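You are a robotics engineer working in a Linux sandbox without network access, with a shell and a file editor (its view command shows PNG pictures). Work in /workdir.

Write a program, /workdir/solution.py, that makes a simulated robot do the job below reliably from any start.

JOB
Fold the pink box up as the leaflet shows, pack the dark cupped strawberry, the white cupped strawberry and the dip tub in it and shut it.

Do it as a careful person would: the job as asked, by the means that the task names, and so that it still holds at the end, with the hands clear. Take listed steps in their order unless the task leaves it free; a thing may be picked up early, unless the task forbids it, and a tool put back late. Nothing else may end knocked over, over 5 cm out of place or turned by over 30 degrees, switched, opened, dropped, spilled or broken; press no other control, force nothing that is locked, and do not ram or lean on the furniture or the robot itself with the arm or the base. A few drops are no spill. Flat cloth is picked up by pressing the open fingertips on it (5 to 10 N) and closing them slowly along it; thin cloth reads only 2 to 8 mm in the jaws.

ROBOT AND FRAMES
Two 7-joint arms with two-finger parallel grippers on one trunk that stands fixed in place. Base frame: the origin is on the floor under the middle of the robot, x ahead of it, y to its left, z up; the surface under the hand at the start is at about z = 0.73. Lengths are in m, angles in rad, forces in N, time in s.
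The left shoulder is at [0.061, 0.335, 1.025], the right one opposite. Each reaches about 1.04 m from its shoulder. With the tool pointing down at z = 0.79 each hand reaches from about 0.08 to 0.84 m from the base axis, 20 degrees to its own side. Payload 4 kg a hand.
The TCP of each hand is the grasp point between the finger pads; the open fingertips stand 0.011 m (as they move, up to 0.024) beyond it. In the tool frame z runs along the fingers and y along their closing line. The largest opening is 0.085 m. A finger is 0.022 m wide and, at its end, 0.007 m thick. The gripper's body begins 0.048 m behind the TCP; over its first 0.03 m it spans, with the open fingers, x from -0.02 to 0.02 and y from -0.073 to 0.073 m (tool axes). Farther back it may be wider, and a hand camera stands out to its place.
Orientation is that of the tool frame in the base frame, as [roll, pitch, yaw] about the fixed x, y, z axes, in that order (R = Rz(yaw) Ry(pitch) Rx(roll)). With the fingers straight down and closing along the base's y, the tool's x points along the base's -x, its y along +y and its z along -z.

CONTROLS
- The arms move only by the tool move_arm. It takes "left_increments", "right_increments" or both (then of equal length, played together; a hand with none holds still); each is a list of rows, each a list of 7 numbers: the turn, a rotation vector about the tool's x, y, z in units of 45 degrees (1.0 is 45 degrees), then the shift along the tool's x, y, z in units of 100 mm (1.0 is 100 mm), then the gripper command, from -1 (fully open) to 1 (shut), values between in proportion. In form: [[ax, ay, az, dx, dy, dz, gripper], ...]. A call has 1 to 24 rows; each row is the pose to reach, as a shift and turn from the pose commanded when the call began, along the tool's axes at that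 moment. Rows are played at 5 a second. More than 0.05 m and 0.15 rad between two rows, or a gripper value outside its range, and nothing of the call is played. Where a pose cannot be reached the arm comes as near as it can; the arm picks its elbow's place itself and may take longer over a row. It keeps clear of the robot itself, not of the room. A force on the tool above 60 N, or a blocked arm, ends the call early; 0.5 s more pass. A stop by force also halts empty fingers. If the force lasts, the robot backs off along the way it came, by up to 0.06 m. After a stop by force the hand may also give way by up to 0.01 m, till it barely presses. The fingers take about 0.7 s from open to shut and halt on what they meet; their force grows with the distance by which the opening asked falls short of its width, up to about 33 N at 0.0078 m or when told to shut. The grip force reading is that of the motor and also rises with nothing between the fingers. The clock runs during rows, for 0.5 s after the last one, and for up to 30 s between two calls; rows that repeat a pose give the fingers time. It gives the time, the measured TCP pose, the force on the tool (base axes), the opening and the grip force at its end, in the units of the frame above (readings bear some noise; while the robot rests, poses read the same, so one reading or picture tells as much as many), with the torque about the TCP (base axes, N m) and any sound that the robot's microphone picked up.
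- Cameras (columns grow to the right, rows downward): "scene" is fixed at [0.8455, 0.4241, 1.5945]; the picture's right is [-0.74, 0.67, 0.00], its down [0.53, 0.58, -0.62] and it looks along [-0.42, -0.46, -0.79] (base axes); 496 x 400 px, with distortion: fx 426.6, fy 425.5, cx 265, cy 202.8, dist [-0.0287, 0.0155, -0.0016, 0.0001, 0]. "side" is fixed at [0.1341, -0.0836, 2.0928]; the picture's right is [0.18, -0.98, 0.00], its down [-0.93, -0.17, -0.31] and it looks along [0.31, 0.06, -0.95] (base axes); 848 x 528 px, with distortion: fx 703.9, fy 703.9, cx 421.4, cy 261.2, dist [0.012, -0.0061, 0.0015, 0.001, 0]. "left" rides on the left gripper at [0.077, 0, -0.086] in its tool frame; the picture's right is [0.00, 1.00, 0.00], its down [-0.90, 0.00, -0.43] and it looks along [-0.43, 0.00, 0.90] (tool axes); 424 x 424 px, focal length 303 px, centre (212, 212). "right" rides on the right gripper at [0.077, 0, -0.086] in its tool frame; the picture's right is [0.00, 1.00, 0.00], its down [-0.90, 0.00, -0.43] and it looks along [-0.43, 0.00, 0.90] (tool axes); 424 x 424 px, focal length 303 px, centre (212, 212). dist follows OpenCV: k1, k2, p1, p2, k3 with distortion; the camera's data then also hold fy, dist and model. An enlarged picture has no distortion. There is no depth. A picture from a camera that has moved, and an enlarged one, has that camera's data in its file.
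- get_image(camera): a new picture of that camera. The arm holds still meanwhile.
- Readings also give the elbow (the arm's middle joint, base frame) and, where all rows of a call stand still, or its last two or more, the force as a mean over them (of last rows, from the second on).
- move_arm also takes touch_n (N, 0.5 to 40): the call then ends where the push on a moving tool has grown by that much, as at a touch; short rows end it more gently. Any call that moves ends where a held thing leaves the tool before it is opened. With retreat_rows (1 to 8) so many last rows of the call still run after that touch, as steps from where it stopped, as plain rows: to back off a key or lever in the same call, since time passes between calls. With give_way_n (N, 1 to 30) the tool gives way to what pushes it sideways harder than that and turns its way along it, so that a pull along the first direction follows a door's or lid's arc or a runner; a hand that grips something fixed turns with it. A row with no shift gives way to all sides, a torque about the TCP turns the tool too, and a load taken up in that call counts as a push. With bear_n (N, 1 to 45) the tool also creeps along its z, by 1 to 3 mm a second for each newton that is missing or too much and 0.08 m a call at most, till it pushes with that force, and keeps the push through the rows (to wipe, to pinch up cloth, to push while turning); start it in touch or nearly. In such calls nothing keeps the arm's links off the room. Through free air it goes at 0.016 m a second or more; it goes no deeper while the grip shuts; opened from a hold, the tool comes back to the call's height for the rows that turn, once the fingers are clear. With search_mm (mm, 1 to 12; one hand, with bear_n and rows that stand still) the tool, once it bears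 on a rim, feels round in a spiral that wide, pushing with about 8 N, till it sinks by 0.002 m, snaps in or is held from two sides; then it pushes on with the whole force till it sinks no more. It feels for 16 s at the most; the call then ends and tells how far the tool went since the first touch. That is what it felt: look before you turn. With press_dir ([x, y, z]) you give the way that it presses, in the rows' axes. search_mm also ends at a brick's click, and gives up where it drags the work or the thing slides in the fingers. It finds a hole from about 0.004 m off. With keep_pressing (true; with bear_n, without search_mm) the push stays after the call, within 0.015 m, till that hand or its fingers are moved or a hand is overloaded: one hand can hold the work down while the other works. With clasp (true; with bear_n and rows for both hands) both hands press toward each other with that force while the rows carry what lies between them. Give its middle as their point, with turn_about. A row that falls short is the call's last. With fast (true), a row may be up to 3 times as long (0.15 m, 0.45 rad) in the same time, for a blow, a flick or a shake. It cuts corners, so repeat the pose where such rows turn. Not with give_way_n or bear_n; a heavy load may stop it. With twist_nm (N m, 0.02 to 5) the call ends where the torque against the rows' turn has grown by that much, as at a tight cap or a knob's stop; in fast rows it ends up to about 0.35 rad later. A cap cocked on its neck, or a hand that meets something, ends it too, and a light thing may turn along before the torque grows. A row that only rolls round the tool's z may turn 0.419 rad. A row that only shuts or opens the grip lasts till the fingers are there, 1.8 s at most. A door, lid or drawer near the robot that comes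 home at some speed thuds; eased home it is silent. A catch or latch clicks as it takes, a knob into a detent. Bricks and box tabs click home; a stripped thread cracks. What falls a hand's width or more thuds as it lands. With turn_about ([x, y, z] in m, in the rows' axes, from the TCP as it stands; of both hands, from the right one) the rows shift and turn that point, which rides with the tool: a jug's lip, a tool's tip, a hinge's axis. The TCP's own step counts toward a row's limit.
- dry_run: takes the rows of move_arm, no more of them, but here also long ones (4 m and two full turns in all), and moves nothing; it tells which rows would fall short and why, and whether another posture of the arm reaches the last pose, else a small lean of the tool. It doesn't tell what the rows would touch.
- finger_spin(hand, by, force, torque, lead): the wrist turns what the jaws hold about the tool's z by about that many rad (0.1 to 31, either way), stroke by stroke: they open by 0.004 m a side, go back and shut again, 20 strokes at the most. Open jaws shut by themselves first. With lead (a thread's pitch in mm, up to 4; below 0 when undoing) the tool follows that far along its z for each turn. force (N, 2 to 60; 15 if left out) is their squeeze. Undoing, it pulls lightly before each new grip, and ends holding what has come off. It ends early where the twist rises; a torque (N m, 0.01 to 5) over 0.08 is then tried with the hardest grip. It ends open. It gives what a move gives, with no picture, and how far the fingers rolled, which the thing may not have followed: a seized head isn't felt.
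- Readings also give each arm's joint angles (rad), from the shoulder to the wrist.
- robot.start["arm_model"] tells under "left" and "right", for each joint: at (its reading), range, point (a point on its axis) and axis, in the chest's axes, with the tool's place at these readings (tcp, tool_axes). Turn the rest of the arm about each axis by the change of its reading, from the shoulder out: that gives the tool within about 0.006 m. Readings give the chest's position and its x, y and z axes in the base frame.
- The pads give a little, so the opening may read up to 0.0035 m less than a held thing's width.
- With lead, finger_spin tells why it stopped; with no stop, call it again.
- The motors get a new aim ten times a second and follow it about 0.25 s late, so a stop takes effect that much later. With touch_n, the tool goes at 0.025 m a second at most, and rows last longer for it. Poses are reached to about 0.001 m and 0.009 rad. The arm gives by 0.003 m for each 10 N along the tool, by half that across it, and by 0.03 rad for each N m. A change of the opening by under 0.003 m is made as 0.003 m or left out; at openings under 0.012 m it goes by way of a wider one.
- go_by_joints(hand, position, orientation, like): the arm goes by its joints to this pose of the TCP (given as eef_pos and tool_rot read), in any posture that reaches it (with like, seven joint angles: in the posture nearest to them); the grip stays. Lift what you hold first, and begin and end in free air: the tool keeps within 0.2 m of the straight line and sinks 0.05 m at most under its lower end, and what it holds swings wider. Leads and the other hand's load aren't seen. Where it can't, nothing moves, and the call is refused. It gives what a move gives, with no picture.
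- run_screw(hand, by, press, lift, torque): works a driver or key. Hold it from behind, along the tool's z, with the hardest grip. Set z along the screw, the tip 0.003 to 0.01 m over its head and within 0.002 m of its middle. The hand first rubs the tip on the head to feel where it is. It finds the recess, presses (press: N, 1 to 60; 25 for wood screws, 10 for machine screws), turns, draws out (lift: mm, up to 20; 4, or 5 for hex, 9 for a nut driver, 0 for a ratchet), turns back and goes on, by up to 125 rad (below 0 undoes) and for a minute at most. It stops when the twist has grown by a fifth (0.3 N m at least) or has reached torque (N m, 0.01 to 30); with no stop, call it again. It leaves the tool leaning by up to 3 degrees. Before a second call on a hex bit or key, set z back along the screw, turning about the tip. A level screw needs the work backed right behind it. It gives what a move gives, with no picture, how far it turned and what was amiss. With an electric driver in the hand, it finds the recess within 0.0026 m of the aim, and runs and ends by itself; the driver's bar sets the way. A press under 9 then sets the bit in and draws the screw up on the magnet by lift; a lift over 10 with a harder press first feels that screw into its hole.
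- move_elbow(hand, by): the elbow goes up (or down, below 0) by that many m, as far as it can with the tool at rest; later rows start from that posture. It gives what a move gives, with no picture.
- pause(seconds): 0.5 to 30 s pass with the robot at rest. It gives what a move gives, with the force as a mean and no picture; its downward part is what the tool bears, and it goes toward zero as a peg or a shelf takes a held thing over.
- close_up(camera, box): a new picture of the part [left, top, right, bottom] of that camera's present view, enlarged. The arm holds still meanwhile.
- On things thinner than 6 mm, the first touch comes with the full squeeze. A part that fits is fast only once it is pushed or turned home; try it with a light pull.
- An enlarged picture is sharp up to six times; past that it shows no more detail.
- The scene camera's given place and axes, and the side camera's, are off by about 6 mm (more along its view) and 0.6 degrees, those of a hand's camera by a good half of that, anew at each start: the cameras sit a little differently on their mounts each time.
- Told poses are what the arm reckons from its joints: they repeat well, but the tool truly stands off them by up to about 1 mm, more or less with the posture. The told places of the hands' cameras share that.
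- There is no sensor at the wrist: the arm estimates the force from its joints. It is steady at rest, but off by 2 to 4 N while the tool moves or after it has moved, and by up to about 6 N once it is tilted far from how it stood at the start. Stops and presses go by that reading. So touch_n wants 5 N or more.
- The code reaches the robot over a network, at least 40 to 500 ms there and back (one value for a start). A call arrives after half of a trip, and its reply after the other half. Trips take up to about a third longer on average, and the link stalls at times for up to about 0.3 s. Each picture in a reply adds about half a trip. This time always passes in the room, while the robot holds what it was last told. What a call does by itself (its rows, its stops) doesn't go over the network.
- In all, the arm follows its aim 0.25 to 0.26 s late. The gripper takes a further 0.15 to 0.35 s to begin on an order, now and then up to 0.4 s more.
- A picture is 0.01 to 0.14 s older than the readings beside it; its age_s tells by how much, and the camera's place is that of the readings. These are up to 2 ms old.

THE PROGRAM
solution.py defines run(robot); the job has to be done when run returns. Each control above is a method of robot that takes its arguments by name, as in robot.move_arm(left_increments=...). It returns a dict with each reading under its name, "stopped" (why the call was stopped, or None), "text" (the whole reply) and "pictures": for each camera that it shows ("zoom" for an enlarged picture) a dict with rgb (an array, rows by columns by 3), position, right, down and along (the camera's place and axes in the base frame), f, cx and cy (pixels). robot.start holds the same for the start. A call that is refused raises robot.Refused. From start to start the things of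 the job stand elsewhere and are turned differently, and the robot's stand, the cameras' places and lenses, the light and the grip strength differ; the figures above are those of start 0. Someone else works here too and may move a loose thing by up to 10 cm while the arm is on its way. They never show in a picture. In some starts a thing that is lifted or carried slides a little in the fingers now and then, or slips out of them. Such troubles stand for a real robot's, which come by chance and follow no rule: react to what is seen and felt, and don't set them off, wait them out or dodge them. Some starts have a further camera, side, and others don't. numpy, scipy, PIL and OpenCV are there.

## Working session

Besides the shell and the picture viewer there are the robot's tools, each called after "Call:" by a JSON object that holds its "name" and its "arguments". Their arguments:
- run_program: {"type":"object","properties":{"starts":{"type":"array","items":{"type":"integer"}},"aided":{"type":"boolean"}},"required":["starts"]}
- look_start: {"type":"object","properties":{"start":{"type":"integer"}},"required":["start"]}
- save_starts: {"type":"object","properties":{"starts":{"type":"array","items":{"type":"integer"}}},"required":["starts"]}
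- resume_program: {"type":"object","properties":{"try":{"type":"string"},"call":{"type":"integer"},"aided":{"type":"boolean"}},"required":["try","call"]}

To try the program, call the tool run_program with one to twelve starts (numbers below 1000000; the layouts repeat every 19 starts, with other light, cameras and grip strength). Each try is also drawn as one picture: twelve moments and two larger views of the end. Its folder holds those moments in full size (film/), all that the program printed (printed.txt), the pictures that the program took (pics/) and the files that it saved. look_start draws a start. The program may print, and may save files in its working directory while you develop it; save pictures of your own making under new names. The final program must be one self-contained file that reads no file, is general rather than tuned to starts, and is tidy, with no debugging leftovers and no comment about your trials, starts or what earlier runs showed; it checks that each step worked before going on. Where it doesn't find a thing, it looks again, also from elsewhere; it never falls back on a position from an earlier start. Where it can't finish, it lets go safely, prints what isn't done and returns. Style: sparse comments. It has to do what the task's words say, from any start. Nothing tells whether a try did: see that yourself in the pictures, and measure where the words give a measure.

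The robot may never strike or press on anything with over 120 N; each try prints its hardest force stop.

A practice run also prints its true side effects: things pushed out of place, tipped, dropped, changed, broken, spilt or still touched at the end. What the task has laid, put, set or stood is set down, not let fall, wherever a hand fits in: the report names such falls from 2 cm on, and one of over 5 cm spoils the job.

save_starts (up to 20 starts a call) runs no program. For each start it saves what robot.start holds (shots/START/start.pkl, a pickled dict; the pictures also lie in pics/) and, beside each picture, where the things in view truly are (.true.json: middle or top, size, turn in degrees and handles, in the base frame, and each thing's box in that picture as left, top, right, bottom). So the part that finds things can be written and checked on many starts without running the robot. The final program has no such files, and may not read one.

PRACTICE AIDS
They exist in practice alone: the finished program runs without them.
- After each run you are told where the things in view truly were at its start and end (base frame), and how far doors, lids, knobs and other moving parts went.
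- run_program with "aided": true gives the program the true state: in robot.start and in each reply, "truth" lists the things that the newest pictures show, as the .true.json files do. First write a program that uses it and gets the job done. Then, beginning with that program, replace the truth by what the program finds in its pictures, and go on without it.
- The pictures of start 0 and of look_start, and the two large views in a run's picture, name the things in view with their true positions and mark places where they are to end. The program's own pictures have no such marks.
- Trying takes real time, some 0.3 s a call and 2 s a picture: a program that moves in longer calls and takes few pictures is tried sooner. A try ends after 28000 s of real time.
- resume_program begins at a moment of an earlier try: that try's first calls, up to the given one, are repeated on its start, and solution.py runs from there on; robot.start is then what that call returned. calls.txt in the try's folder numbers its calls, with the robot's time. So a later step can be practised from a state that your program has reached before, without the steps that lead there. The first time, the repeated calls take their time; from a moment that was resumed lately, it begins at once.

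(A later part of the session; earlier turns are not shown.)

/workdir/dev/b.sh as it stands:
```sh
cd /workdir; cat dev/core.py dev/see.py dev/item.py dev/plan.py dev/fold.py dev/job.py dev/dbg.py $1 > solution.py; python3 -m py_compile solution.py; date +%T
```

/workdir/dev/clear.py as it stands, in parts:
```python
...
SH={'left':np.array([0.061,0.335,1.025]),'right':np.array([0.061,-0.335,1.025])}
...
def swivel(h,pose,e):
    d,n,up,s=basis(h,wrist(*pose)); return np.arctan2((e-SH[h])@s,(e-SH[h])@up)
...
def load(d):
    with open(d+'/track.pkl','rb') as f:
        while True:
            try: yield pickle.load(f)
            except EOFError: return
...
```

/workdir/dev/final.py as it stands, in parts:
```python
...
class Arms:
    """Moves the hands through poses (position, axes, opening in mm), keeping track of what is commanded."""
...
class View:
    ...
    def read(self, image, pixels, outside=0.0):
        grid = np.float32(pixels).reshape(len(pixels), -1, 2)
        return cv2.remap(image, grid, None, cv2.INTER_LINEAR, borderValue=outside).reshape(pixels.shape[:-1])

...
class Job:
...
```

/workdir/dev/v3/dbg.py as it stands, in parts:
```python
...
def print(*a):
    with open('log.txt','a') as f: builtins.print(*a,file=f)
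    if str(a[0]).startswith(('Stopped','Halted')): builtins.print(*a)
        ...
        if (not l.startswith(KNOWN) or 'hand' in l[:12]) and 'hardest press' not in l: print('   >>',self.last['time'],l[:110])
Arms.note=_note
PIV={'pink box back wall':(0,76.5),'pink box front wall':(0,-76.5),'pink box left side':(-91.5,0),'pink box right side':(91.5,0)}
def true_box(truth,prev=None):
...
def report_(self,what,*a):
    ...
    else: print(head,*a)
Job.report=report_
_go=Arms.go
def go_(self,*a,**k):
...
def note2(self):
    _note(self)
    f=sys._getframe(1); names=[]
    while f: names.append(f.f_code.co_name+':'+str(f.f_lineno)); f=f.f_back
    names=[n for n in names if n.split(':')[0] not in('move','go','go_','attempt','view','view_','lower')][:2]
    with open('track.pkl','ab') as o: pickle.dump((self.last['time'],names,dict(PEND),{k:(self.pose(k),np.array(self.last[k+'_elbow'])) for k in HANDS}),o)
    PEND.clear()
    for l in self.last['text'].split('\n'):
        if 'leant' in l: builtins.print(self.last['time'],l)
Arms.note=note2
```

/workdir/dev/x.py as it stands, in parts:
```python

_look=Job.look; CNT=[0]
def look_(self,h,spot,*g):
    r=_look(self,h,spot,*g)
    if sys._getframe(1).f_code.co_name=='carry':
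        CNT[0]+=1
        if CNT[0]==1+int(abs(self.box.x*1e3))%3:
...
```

View /workdir/runs/088_start571913/film.png

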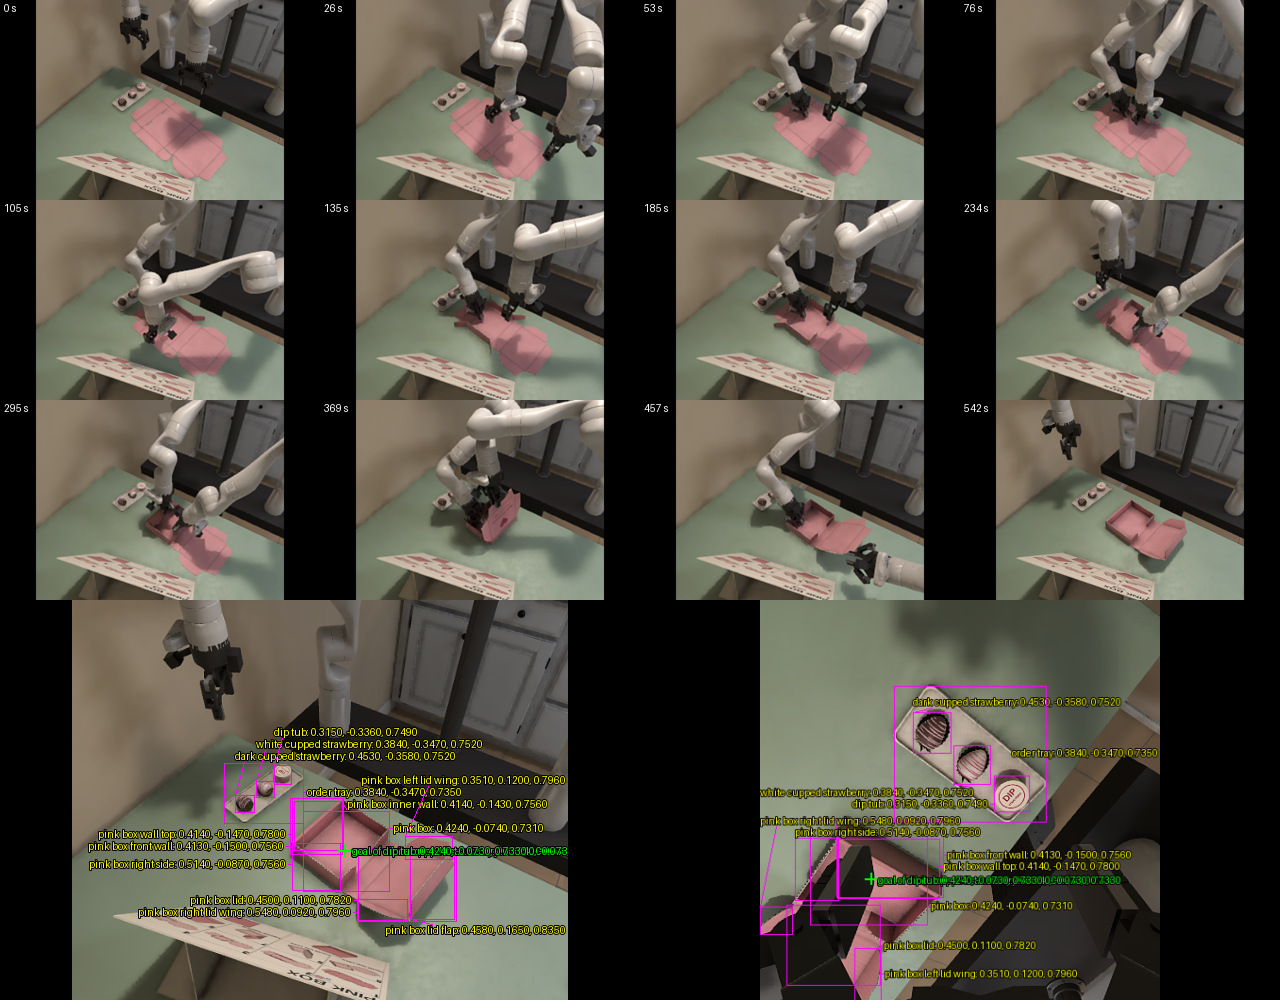

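```bash
cd /workdir && python3 - <<'EOF'
s=open('dev/dbg.py').read()
s=s.replace("Arms.note=_note\n","").replace("Job.report=report_\n",'''_look=Job.look
def look_(self,h,spot,*g):
    r=_look(self,h,spot,*g); report_(self,'look',1,*g); return r
Job.look=look_
''')
s=s[:s.index("Arms.note=note2")]+'''
_init=Arms.__init__
class Proxy:
    def __init__(s,robot,arms): s.r,s.a=robot,arms
    def __getattr__(s,k): return getattr(s.r,k)
    def move_arm(s,**k):
        s.a.last=s.r.move_arm(**k); note2(s.a); return s.a.last
def init_(self,robot):
    _init(self,robot); self.robot=Proxy(robot,self)
Arms.__init__=init_
'''
s=s.replace("not in('move','go',","not in('move','move_arm','both','look_','go',")
open('dev/dbg2.py','w').write(s)
open('dev/b.sh','w').write("cd /workdir; cat dev/final.py dev/dbg2.py $1 > solution.py; python3 -m py_compile solution.py; date +%T\n")
EOF
cat > dev/sw.py <<'EOF'
exec(open('/workdir/dev/clear.py').read().split("if __name__")[0])
# swivels (left/right) and least clearance by step
for d in sorted(glob.glob('/workdir/runs/'+sys.argv[1]+'*')):
    out=[]; last=None
    for t,names,pend,after in load(d):
        k=names[0].split(':')[0]; s=[round(np.degrees(swivel(h,*after[h]))) for h in SH]
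        if k!=last: out.append([k,t,[],[]]); last=k
        out[-1][2].append(s[0]); out[-1][3].append(s[1])
    print(d[-15:]); print('  '+' | '.join(f'{k[:9]}{t:.0f} L{min(a)}..{max(a)} R{min(b)}..{max(b)}' for k,t,a,b in out if len(sys.argv)<3 or k in sys.argv[2].split(',')))
EOF
sh dev/b.sh; python3 dev/sw.py 087 raise_lid,fold_wing,fold_flap,push_lid
```

```text
09:39:18
s/087_start2851
  raise_lid355 L-4..6 R2..2 | fold_wing379 L-6..-6 R2..2 | fold_wing388 L-16..-16 R2..2 | fold_wing403 L0..0 R2..2 | fold_wing414 L5..6 R2..2 | fold_flap427 L-2..-1 R2..2 | fold_flap437 L20..45 R2..2 | push_lid452 L27..30 R2..3
s/087_start3802
  raise_lid443 L-13..-7 R-13..-13 | fold_wing471 L-18..-18 R-13..-13 | fold_wing481 L-30..-29 R-13..-13 | fold_wing495 L-16..-16 R-13..-13 | fold_wing506 L-11..-7 R-13..-13 | fold_flap520 L-14..-13 R-13..-13 | fold_flap531 L2..12 R-13..-13 | push_lid548 L8..13 R-13..-12
s/087_start9508
  raise_lid421 L1..11 R26..26 | fold_wing447 L0..0 R26..26 | fold_wing457 L-9..-8 R26..26 | fold_wing473 L6..6 R26..26 | fold_wing485 L8..9 R26..26 | fold_flap499 L11..12 R25..25 | fold_flap510 L34..53 R25..25 | push_lid527 L33..42 R25..27
s/087_start9511
  raise_lid419 L-9..3 R24..24 | fold_wing443 L-11..-11 R24..24 | fold_wing453 L-21..-21 R24..24 | fold_wing468 L-3..-3 R24..24 | fold_wing478 L1..3 R24..24 | fold_flap491 L-5..-4 R24..24 | fold_flap501 L17..39 R24..24 | push_lid516 L23..26 R24..25
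s/087_start9513
  raise_lid370 L3..16 R25..25 | fold_wing394 L3..3 R25..25 | fold_wing404 L-6..-5 R25..25 | fold_wing417 L-11..-11 R25..25 | fold_wing427 L-10..-5 R25..25 | fold_flap440 L-2..-2 R25..25 | fold_flap450 L15..30 R25..25 | push_lid466 L18..25 R25..26
s/087_start9516
  raise_lid377 L-6..6 R-7..-7 | fold_wing402 L-8..-8 R-7..-7 | fold_wing412 L-16..-16 R-7..-7 | fold_wing428 L-1..-1 R-7..-7 | fold_wing440 L4..5 R-7..-7 | fold_flap452 L-2..-2 R-7..-7 | fold_flap463 L20..44 R-7..-7 | push_lid479 L26..28 R-7..-6
```

Call:
{"name": "run_program", "arguments": {"starts": [571913], "aided": true}}

```text
start 571913: the program ran to its end; ended at 522 s after 245 calls; force stops 0; side effects: none; picture: runs/089_start571913/film.png
truly, at the start (base frame, m): pink box middle [0.445, -0.084, 0.731], turned -12.0 degrees; dark cupped strawberry middle [0.453, -0.358, 0.752], turned -9.0 degrees; pink box inside top [0.445, -0.082, 0.733], turned -12.0 degrees; white cupped strawberry middle [0.384, -0.347, 0.752], turned -9.0 degrees; dip tub middle [0.315, -0.336, 0.749], turned -99.0 degrees; pink box left back ear middle [0.353, 0.039, 0.731], turned to 0.0 degrees (shut 90.0, open 0.0); pink box left side middle [0.332, -0.059, 0.731], turned to 0.0 degrees (shut 90.0, open 0.0); pink box back wall middle [0.467, 0.015, 0.731], turned to -0.0 degrees (shut 90.0, open 0.0); pink box left lid wing middle [0.385, 0.135, 0.731], turned to 0.0 degrees (shut 90.0, open 0.0); order tray middle [0.384, -0.347, 0.735], turned -99.0 degrees; pink box lid middle [0.487, 0.109, 0.731], turned to 0.0 degrees (shut 90.0, open 0.0); pink box left front ear middle [0.31, -0.159, 0.731], turned to -0.0 degrees (shut 90.0, open 0.0); pink box front wall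 middle [0.423, -0.183, 0.731], turned to -0.0 degrees (shut 90.0, open 0.0); pink box inner wall middle [0.411, -0.237, 0.731], turned to 0.0 degrees (shut 90.0, open 0.0); pink box right back ear middle [0.58, -0.01, 0.731], turned to 0.0 degrees (shut 90.0, open 0.0); pink box wall top middle [0.417, -0.21, 0.731], turned to -0.0 degrees (shut 90.0, open 0.0)
truly, at the end (base frame, m): pink box middle [0.424, -0.074, 0.731], turned -8.0 degrees; dark cupped strawberry middle [0.453, -0.358, 0.752], turned -9.0 degrees; pink box inside top [0.424, -0.072, 0.733], turned -8.0 degrees; white cupped strawberry middle [0.384, -0.347, 0.752], turned -9.0 degrees; dip tub middle [0.315, -0.336, 0.749], turned -99.0 degrees; order tray middle [0.384, -0.347, 0.735], turned -99.0 degrees; pink box lid flap middle [0.456, 0.168, 0.831], turned to 82.1 degrees (shut 90.0, open 0.0); pink box wall top middle [0.414, -0.147, 0.78], turned to 93.7 degrees (shut 90.0, open 0.0); pink box front wall middle [0.414, -0.15, 0.756], turned to 89.4 degrees (shut 90.0, open 0.0); pink box right front ear middle [0.475, -0.155, 0.755], turned to 89.6 degrees (shut 90.0, open 0.0); pink box inner wall middle [0.414, -0.143, 0.756], turned to 85.5 degrees (shut 90.0, open 0.0); pink box left front ear middle [0.353, -0.139, 0.755], turned to 89.6 degrees (shut 90.0, open 0.0); pink box left lid wing middle [0.349, 0.121, 0.793], turned to 46.7 degrees (shut 90.0, open 0.0); pink box lid middle [0.448, 0.111, 0.78], turned to 8.4 degrees (shut 90.0, open 0.0); pink box right side middle [0.514, -0.086, 0.756], turned to 91.4 degrees (shut 90.0, open 0.0); pink box right lid wing middle [0.546, 0.095, 0.793], turned to 47.7 degrees (shut 90.0, open 0.0)
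truly, parts that move: pink box left back ear turns from 90 (shut) to 0 (open) degrees: 0 at the start, -77.3 to 158.3 on the way, 89.8 at the end; pink box left side turns from 90 (shut) to 0 (open) degrees: 0 at the start, 0 to 160.5 on the way, 91.4 at the end; pink box back wall turns from 90 (shut) to 0 (open) degrees: -0 at the start, -0 to 85.8 on the way, 18.6 at the end; pink box left lid wing turns from 90 (shut) to 0 (open) degrees: 0 at the start, -0.2 to 48.5 on the way, 46.7 at the end; pink box lid turns from 90 (shut) to 0 (open) degrees: 0 at the start, -0.3 to 26.9 on the way, 8.4 at the end; pink box left front ear turns from 90 (shut) to 0 (open) degrees: -0 at the start, -77.3 to 157.4 on the way, 89.6 at the end; pink box front wall turns from 90 (shut) to 0 (open) degrees: -0 at the start, -0 to 90.5 on the way, 89.4 at the end; pink box inner wall turns from 90 (shut) to 0 (open) degrees: 0 at the start, -1.6 to 101.8 on the way, 85.5 at the end
Halted: out of reach, approached as far as the arm can: row 15 (row 15: the arm would meet the other arm; short by 0.006 m and 0.017 rad)
Halted: out of reach, approached as far as the arm can: row 20 (row 20: the arm would meet the other arm; short by 0.018 m and 0.087 rad)
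Halted: out of reach, approached as far as the arm can: row 20 (row 20: the arm would meet the other arm; short by 0.016 m and 0.07 rad)
Halted: out of reach, approached as far as the arm can: row 3 (row 3: the arm would meet the other arm; short by 0.007 m and 0.0 rad)
Halted: out of reach, approached as far as the arm can: row 1 (row 1: the arm would meet the other arm; short by 0.033 m and 0.0 rad)
Halted: out of reach, approached as far as the arm can: row 1 (row 1: the arm would meet the other arm; short by 0.033 m and 0.0 rad)
Halted: out of reach, approached as far as the arm can: row 1 (row 1: the arm would meet the other arm; short by 0.033 m and 0.0 rad)
Halted: out of reach, approached as far as the arm can: row 1 (row 1: the arm would meet the other arm; short by 0.033 m and 0.0 rad)
Stopped: the flap does not stay folded. Not done: fold wings and flap, pack the box, shut the box.
```

```bash
cd /workdir && cp dev/final.py solution.py; python3 dev/sw.py 089; python3 dev/clear.py 089 60; grep -E "look|Halt|>>" runs/089*/log.txt | tail -32 | cut -c1-170
```

```text
089_start571913
  park7 L3..3 R-22..-22 | find_blan10 L14..48 R-45..-17 | slide35 L32..43 R-41..-39 | look45 L37..38 R-39..-39 | hold49 L37..37 R-35..-34 | look57 L37..37 R-35..-35 | raise_sid60 L20..23 R-35..-35 | look87 L-27..-27 R-35..-35 | let_go89 L-27..-27 R-35..-35 | look90 L-25..-25 R-35..-35 | hold92 L-25..-25 R-35..-32 | look99 L-25..-25 R-32..-32 | raise_sid102 L-46..-41 R-32..-32 | look128 L-38..-38 R-32..-32 | let_go131 L-38..-38 R-32..-32 | look132 L-37..-37 R-32..-32 | hold134 L-37..-37 R-31..-30 | look142 L-38..-38 R-31..-31 | turn_ear145 L-44..-29 R-31..-31 | look160 L-34..-34 R-31..-31 | turn_ear162 L-22..-13 R-32..-31 | look177 L-14..-14 R-32..-32 | let_go180 L-14..-14 R-31..-31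 | look182 L-14..-14 R-33..-33 | hold186 L-26..-25 R-34..-33 | look194 L-26..-26 R-34..-34 | turn_ear196 L-26..-26 R-31..-29 | look211 L-26..-26 R-34..-34 | turn_ear213 L-26..-26 R-41..-31 | look229 L-26..-26 R-32..-32 | nudge_sid232 L-26..-26 R-39..-39 | look237 L-26..-26 R-31..-31 | nudge_sid239 L-26..-26 R-30..-30 | look245 L-26..-26 R-31..-31 | raise_fro248 L-26..-26 R-28..-17 | look281 L-26..-26 R-47..-47 | roll_fron285 L-26..-26 R-30..-26 | press_rim306 L-26..-25 R-29..-28 | look314 L-25..-25 R-45..-45 | let_go316 L-25..-25 R-45..-45 | look319 L-14..-14 R-45..-45 | hold321 L-14..-14 R-40..-40 | look330 L-14..-14 R-40..-40 | scoop_lid334 L-76..-30 R-40..-39 | pinch354 L-74..-74 R-39..-39 | raise_lid361 L-38..-35 R-39..-39 | back_off366 L-35..-35 R-39..-39 | look371 L-13..-13 R-39..-39 | raise_lid377 L-53..-53 R-39..-39 | pinch380 L-54..-54 R-39..-39 | raise_lid386 L-22..-22 R-39..-39 | back_off388 L-23..-22 R-39..-39 | look393 L-5..-5 R-39..-39 | raise_lid399 L-28..-26 R-39..-39 | pinch402 L-30..-30 R-39..-39 | raise_lid408 L-9..-9 R-39..-39 | back_off410 L-33..-9 R-39..-39 | look416 L-12..-12 R-39..-39 | fold_wing422 L-53..-52 R-39..-39 | pinch426 L-52..-52 R-39..-39 | fold_wing433 L-67..-65 R-39..-39 | look441 L-12..-12 R-39..-39 | fold_wing447 L-37..-33 R-39..-39 | pinch451 L-41..-41 R-39..-39 | fold_wing458 L-30..-22 R-39..-39 | look464 L-10..-10 R-39..-39 | fold_flap470 L-35..-34 R-39..-39 | pinch473 L-37..-37 R-39..-39 | fold_flap482 L-42..13 R-39..-39 | back_off494 L-42..-42 R-39..-39 | push_lid496 L-42..-42 R-39..-39 | back_off496 L-42..-42 R-39..-39 | look498 L-42..-42 R-39..-39 | push_lid499 L-42..-42 R-39..-39 | back_off500 L-42..-42 R-39..-39 | look502 L-42..-42 R-39..-39 | push_lid503 L-42..-42 R-39..-39 | back_off504 L-42..-42 R-39..-39 | look505 L-42..-42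 R-39..-39 | push_lid507 L-42..-42 R-39..-39 | back_off508 L-42..-42 R-39..-39 | look509 L-42..-42 R-39..-39 | let_go512 L-42..-42 R-40..-40 | back_off512 L-42..-41 R-40..-40 | park519 L-26..-26 R-39..-27
089_start571913 slide 35 upper/upper t35 r4/6 | look<make_room 46 fore/upper t45 r9/9 | look<steady -9 fore/upper t87 r4/9 | hold<steady 22 fore/upper t96 r4/6 | raise_side 37 fore/upper t75 r3/3 | let_go 26 fore/fore t512 r1/6 | turn_ear 53 finger/grip t220 r18/18 | roll_front 23 grip/finger t290 r24/24 | press_rim 49 grip/finger t308 r5/6 | raise_lid 0 wrist/fore t365 r15/15 | back_off -2 wrist/fore t366 r1/1 | fold_flap 30 fore/wrist t489 r1/10 | push_lid 5 fore/upper t499 r2/24 | park 20 fore/upper t519 r2/13
371 v28 look 1.00  err [-0.6  0.1 -0.3] back=26/26 lid=7/nan
   >> 386.0 left hand out of reach, approached as far as the arm can: row 20 (row 20: the arm would meet the other arm; sh
Halted: out of reach, approached as far as the arm can: row 20 (row 20: the arm would meet the other arm; short by 0.018 m and 0.087 rad)
393 v29 look 1.00  err [-0.4 -0.1 -0.2] back=30/31 lid=8/nan
   >> 408.3 left hand out of reach, approached as far as the arm can: row 20 (row 20: the arm would meet the other arm; sh
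Halted: out of reach, approached as far as the arm can: row 20 (row 20: the arm would meet the other arm; short by 0.016 m and 0.07 rad)
416 v30 look 1.00  err [-0.1 -0.3 -0.4] back=32/33 lid=8/nan
441 v31 look 1.00  err [-0.4 -0.7 -0.3] back=36/37 lid=6/nan rw=46/nan
464 v32 look 1.00  err [-0.5 -1.3 -0.3] back=36/38 lid=7/nan lw=47/nan
   >> 493.4 left hand out of reach, approached as far as the arm can: row 3 (row 3: the arm would meet the other arm; shor
Halted: out of reach, approached as far as the arm can: row 3 (row 3: the arm would meet the other arm; short by 0.007 m and 0.0 rad)
   >> 494.9 left hand out of reach, approached as far as the arm can: row 1 (row 1: the arm would meet the other arm; shor
   >> 495.7 left hand out of reach, approached as far as the arm can: row 1 (row 1: the arm would meet the other arm; shor
Halted: out of reach, approached as far as the arm can: row 1 (row 1: the arm would meet the other arm; short by 0.033 m and 0.0 rad)
   >> 497.2 left hand out of reach, approached as far as the arm can: row 1 (row 1: the arm would meet the other arm; shor
   >> 497.9 left hand out of reach, approached as far as the arm can: row 1 (row 1: the arm would meet the other arm; shor
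498 v33 look 1.00  err [-0.7  0.5 -0.2] back=20/nan lid=9/8 flap=84/82
   >> 499.4 left hand out of reach, approached as far as the arm can: row 1 (row 1: the arm would meet the other arm; shor
Halted: out of reach, approached as far as the arm can: row 1 (row 1: the arm would meet the other arm; short by 0.033 m and 0.0 rad)
   >> 500.9 left hand out of reach, approached as far as the arm can: row 1 (row 1: the arm would meet the other arm; shor
   >> 501.6 left hand out of reach, approached as far as the arm can: row 1 (row 1: the arm would meet the other arm; shor
502 v34 look 1.00  err [-0.6  0.5 -0.2] back=20/nan lid=8/8 flap=84/82
   >> 503.1 left hand out of reach, approached as far as the arm can: row 1 (row 1: the arm would meet the other arm; shor
Halted: out of reach, approached as far as the arm can: row 1 (row 1: the arm would meet the other arm; short by 0.033 m and 0.0 rad)
   >> 504.6 left hand out of reach, approached as far as the arm can: row 1 (row 1: the arm would meet the other arm; shor
   >> 505.4 left hand out of reach, approached as far as the arm can: row 1 (row 1: the arm would meet the other arm; shor
505 v35 look 1.00  err [-1.5  0.3 -0.2] back=19/nan lid=8/8 flap=84/82
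   >> 506.8 left hand out of reach, approached as far as the arm can: row 1 (row 1: the arm would meet the other arm; shor
Halted: out of reach, approached as far as the arm can: row 1 (row 1: the arm would meet the other arm; short by 0.033 m and 0.0 rad)
   >> 508.3 left hand out of reach, approached as far as the arm can: row 1 (row 1: the arm would meet the other arm; shor
   >> 509.1 left hand out of reach, approached as far as the arm can: row 1 (row 1: the arm would meet the other arm; shor
509 v36 look 1.00  err [-1.5  0.3 -0.3] back=19/nan lid=9/8 flap=84/82
```

```bash
cd /workdir && ls && wc -l dev/final.py
```

```text
__pycache__
dev
pics
runs
shots
solution.py
start0
view
1194 dev/final.py
```

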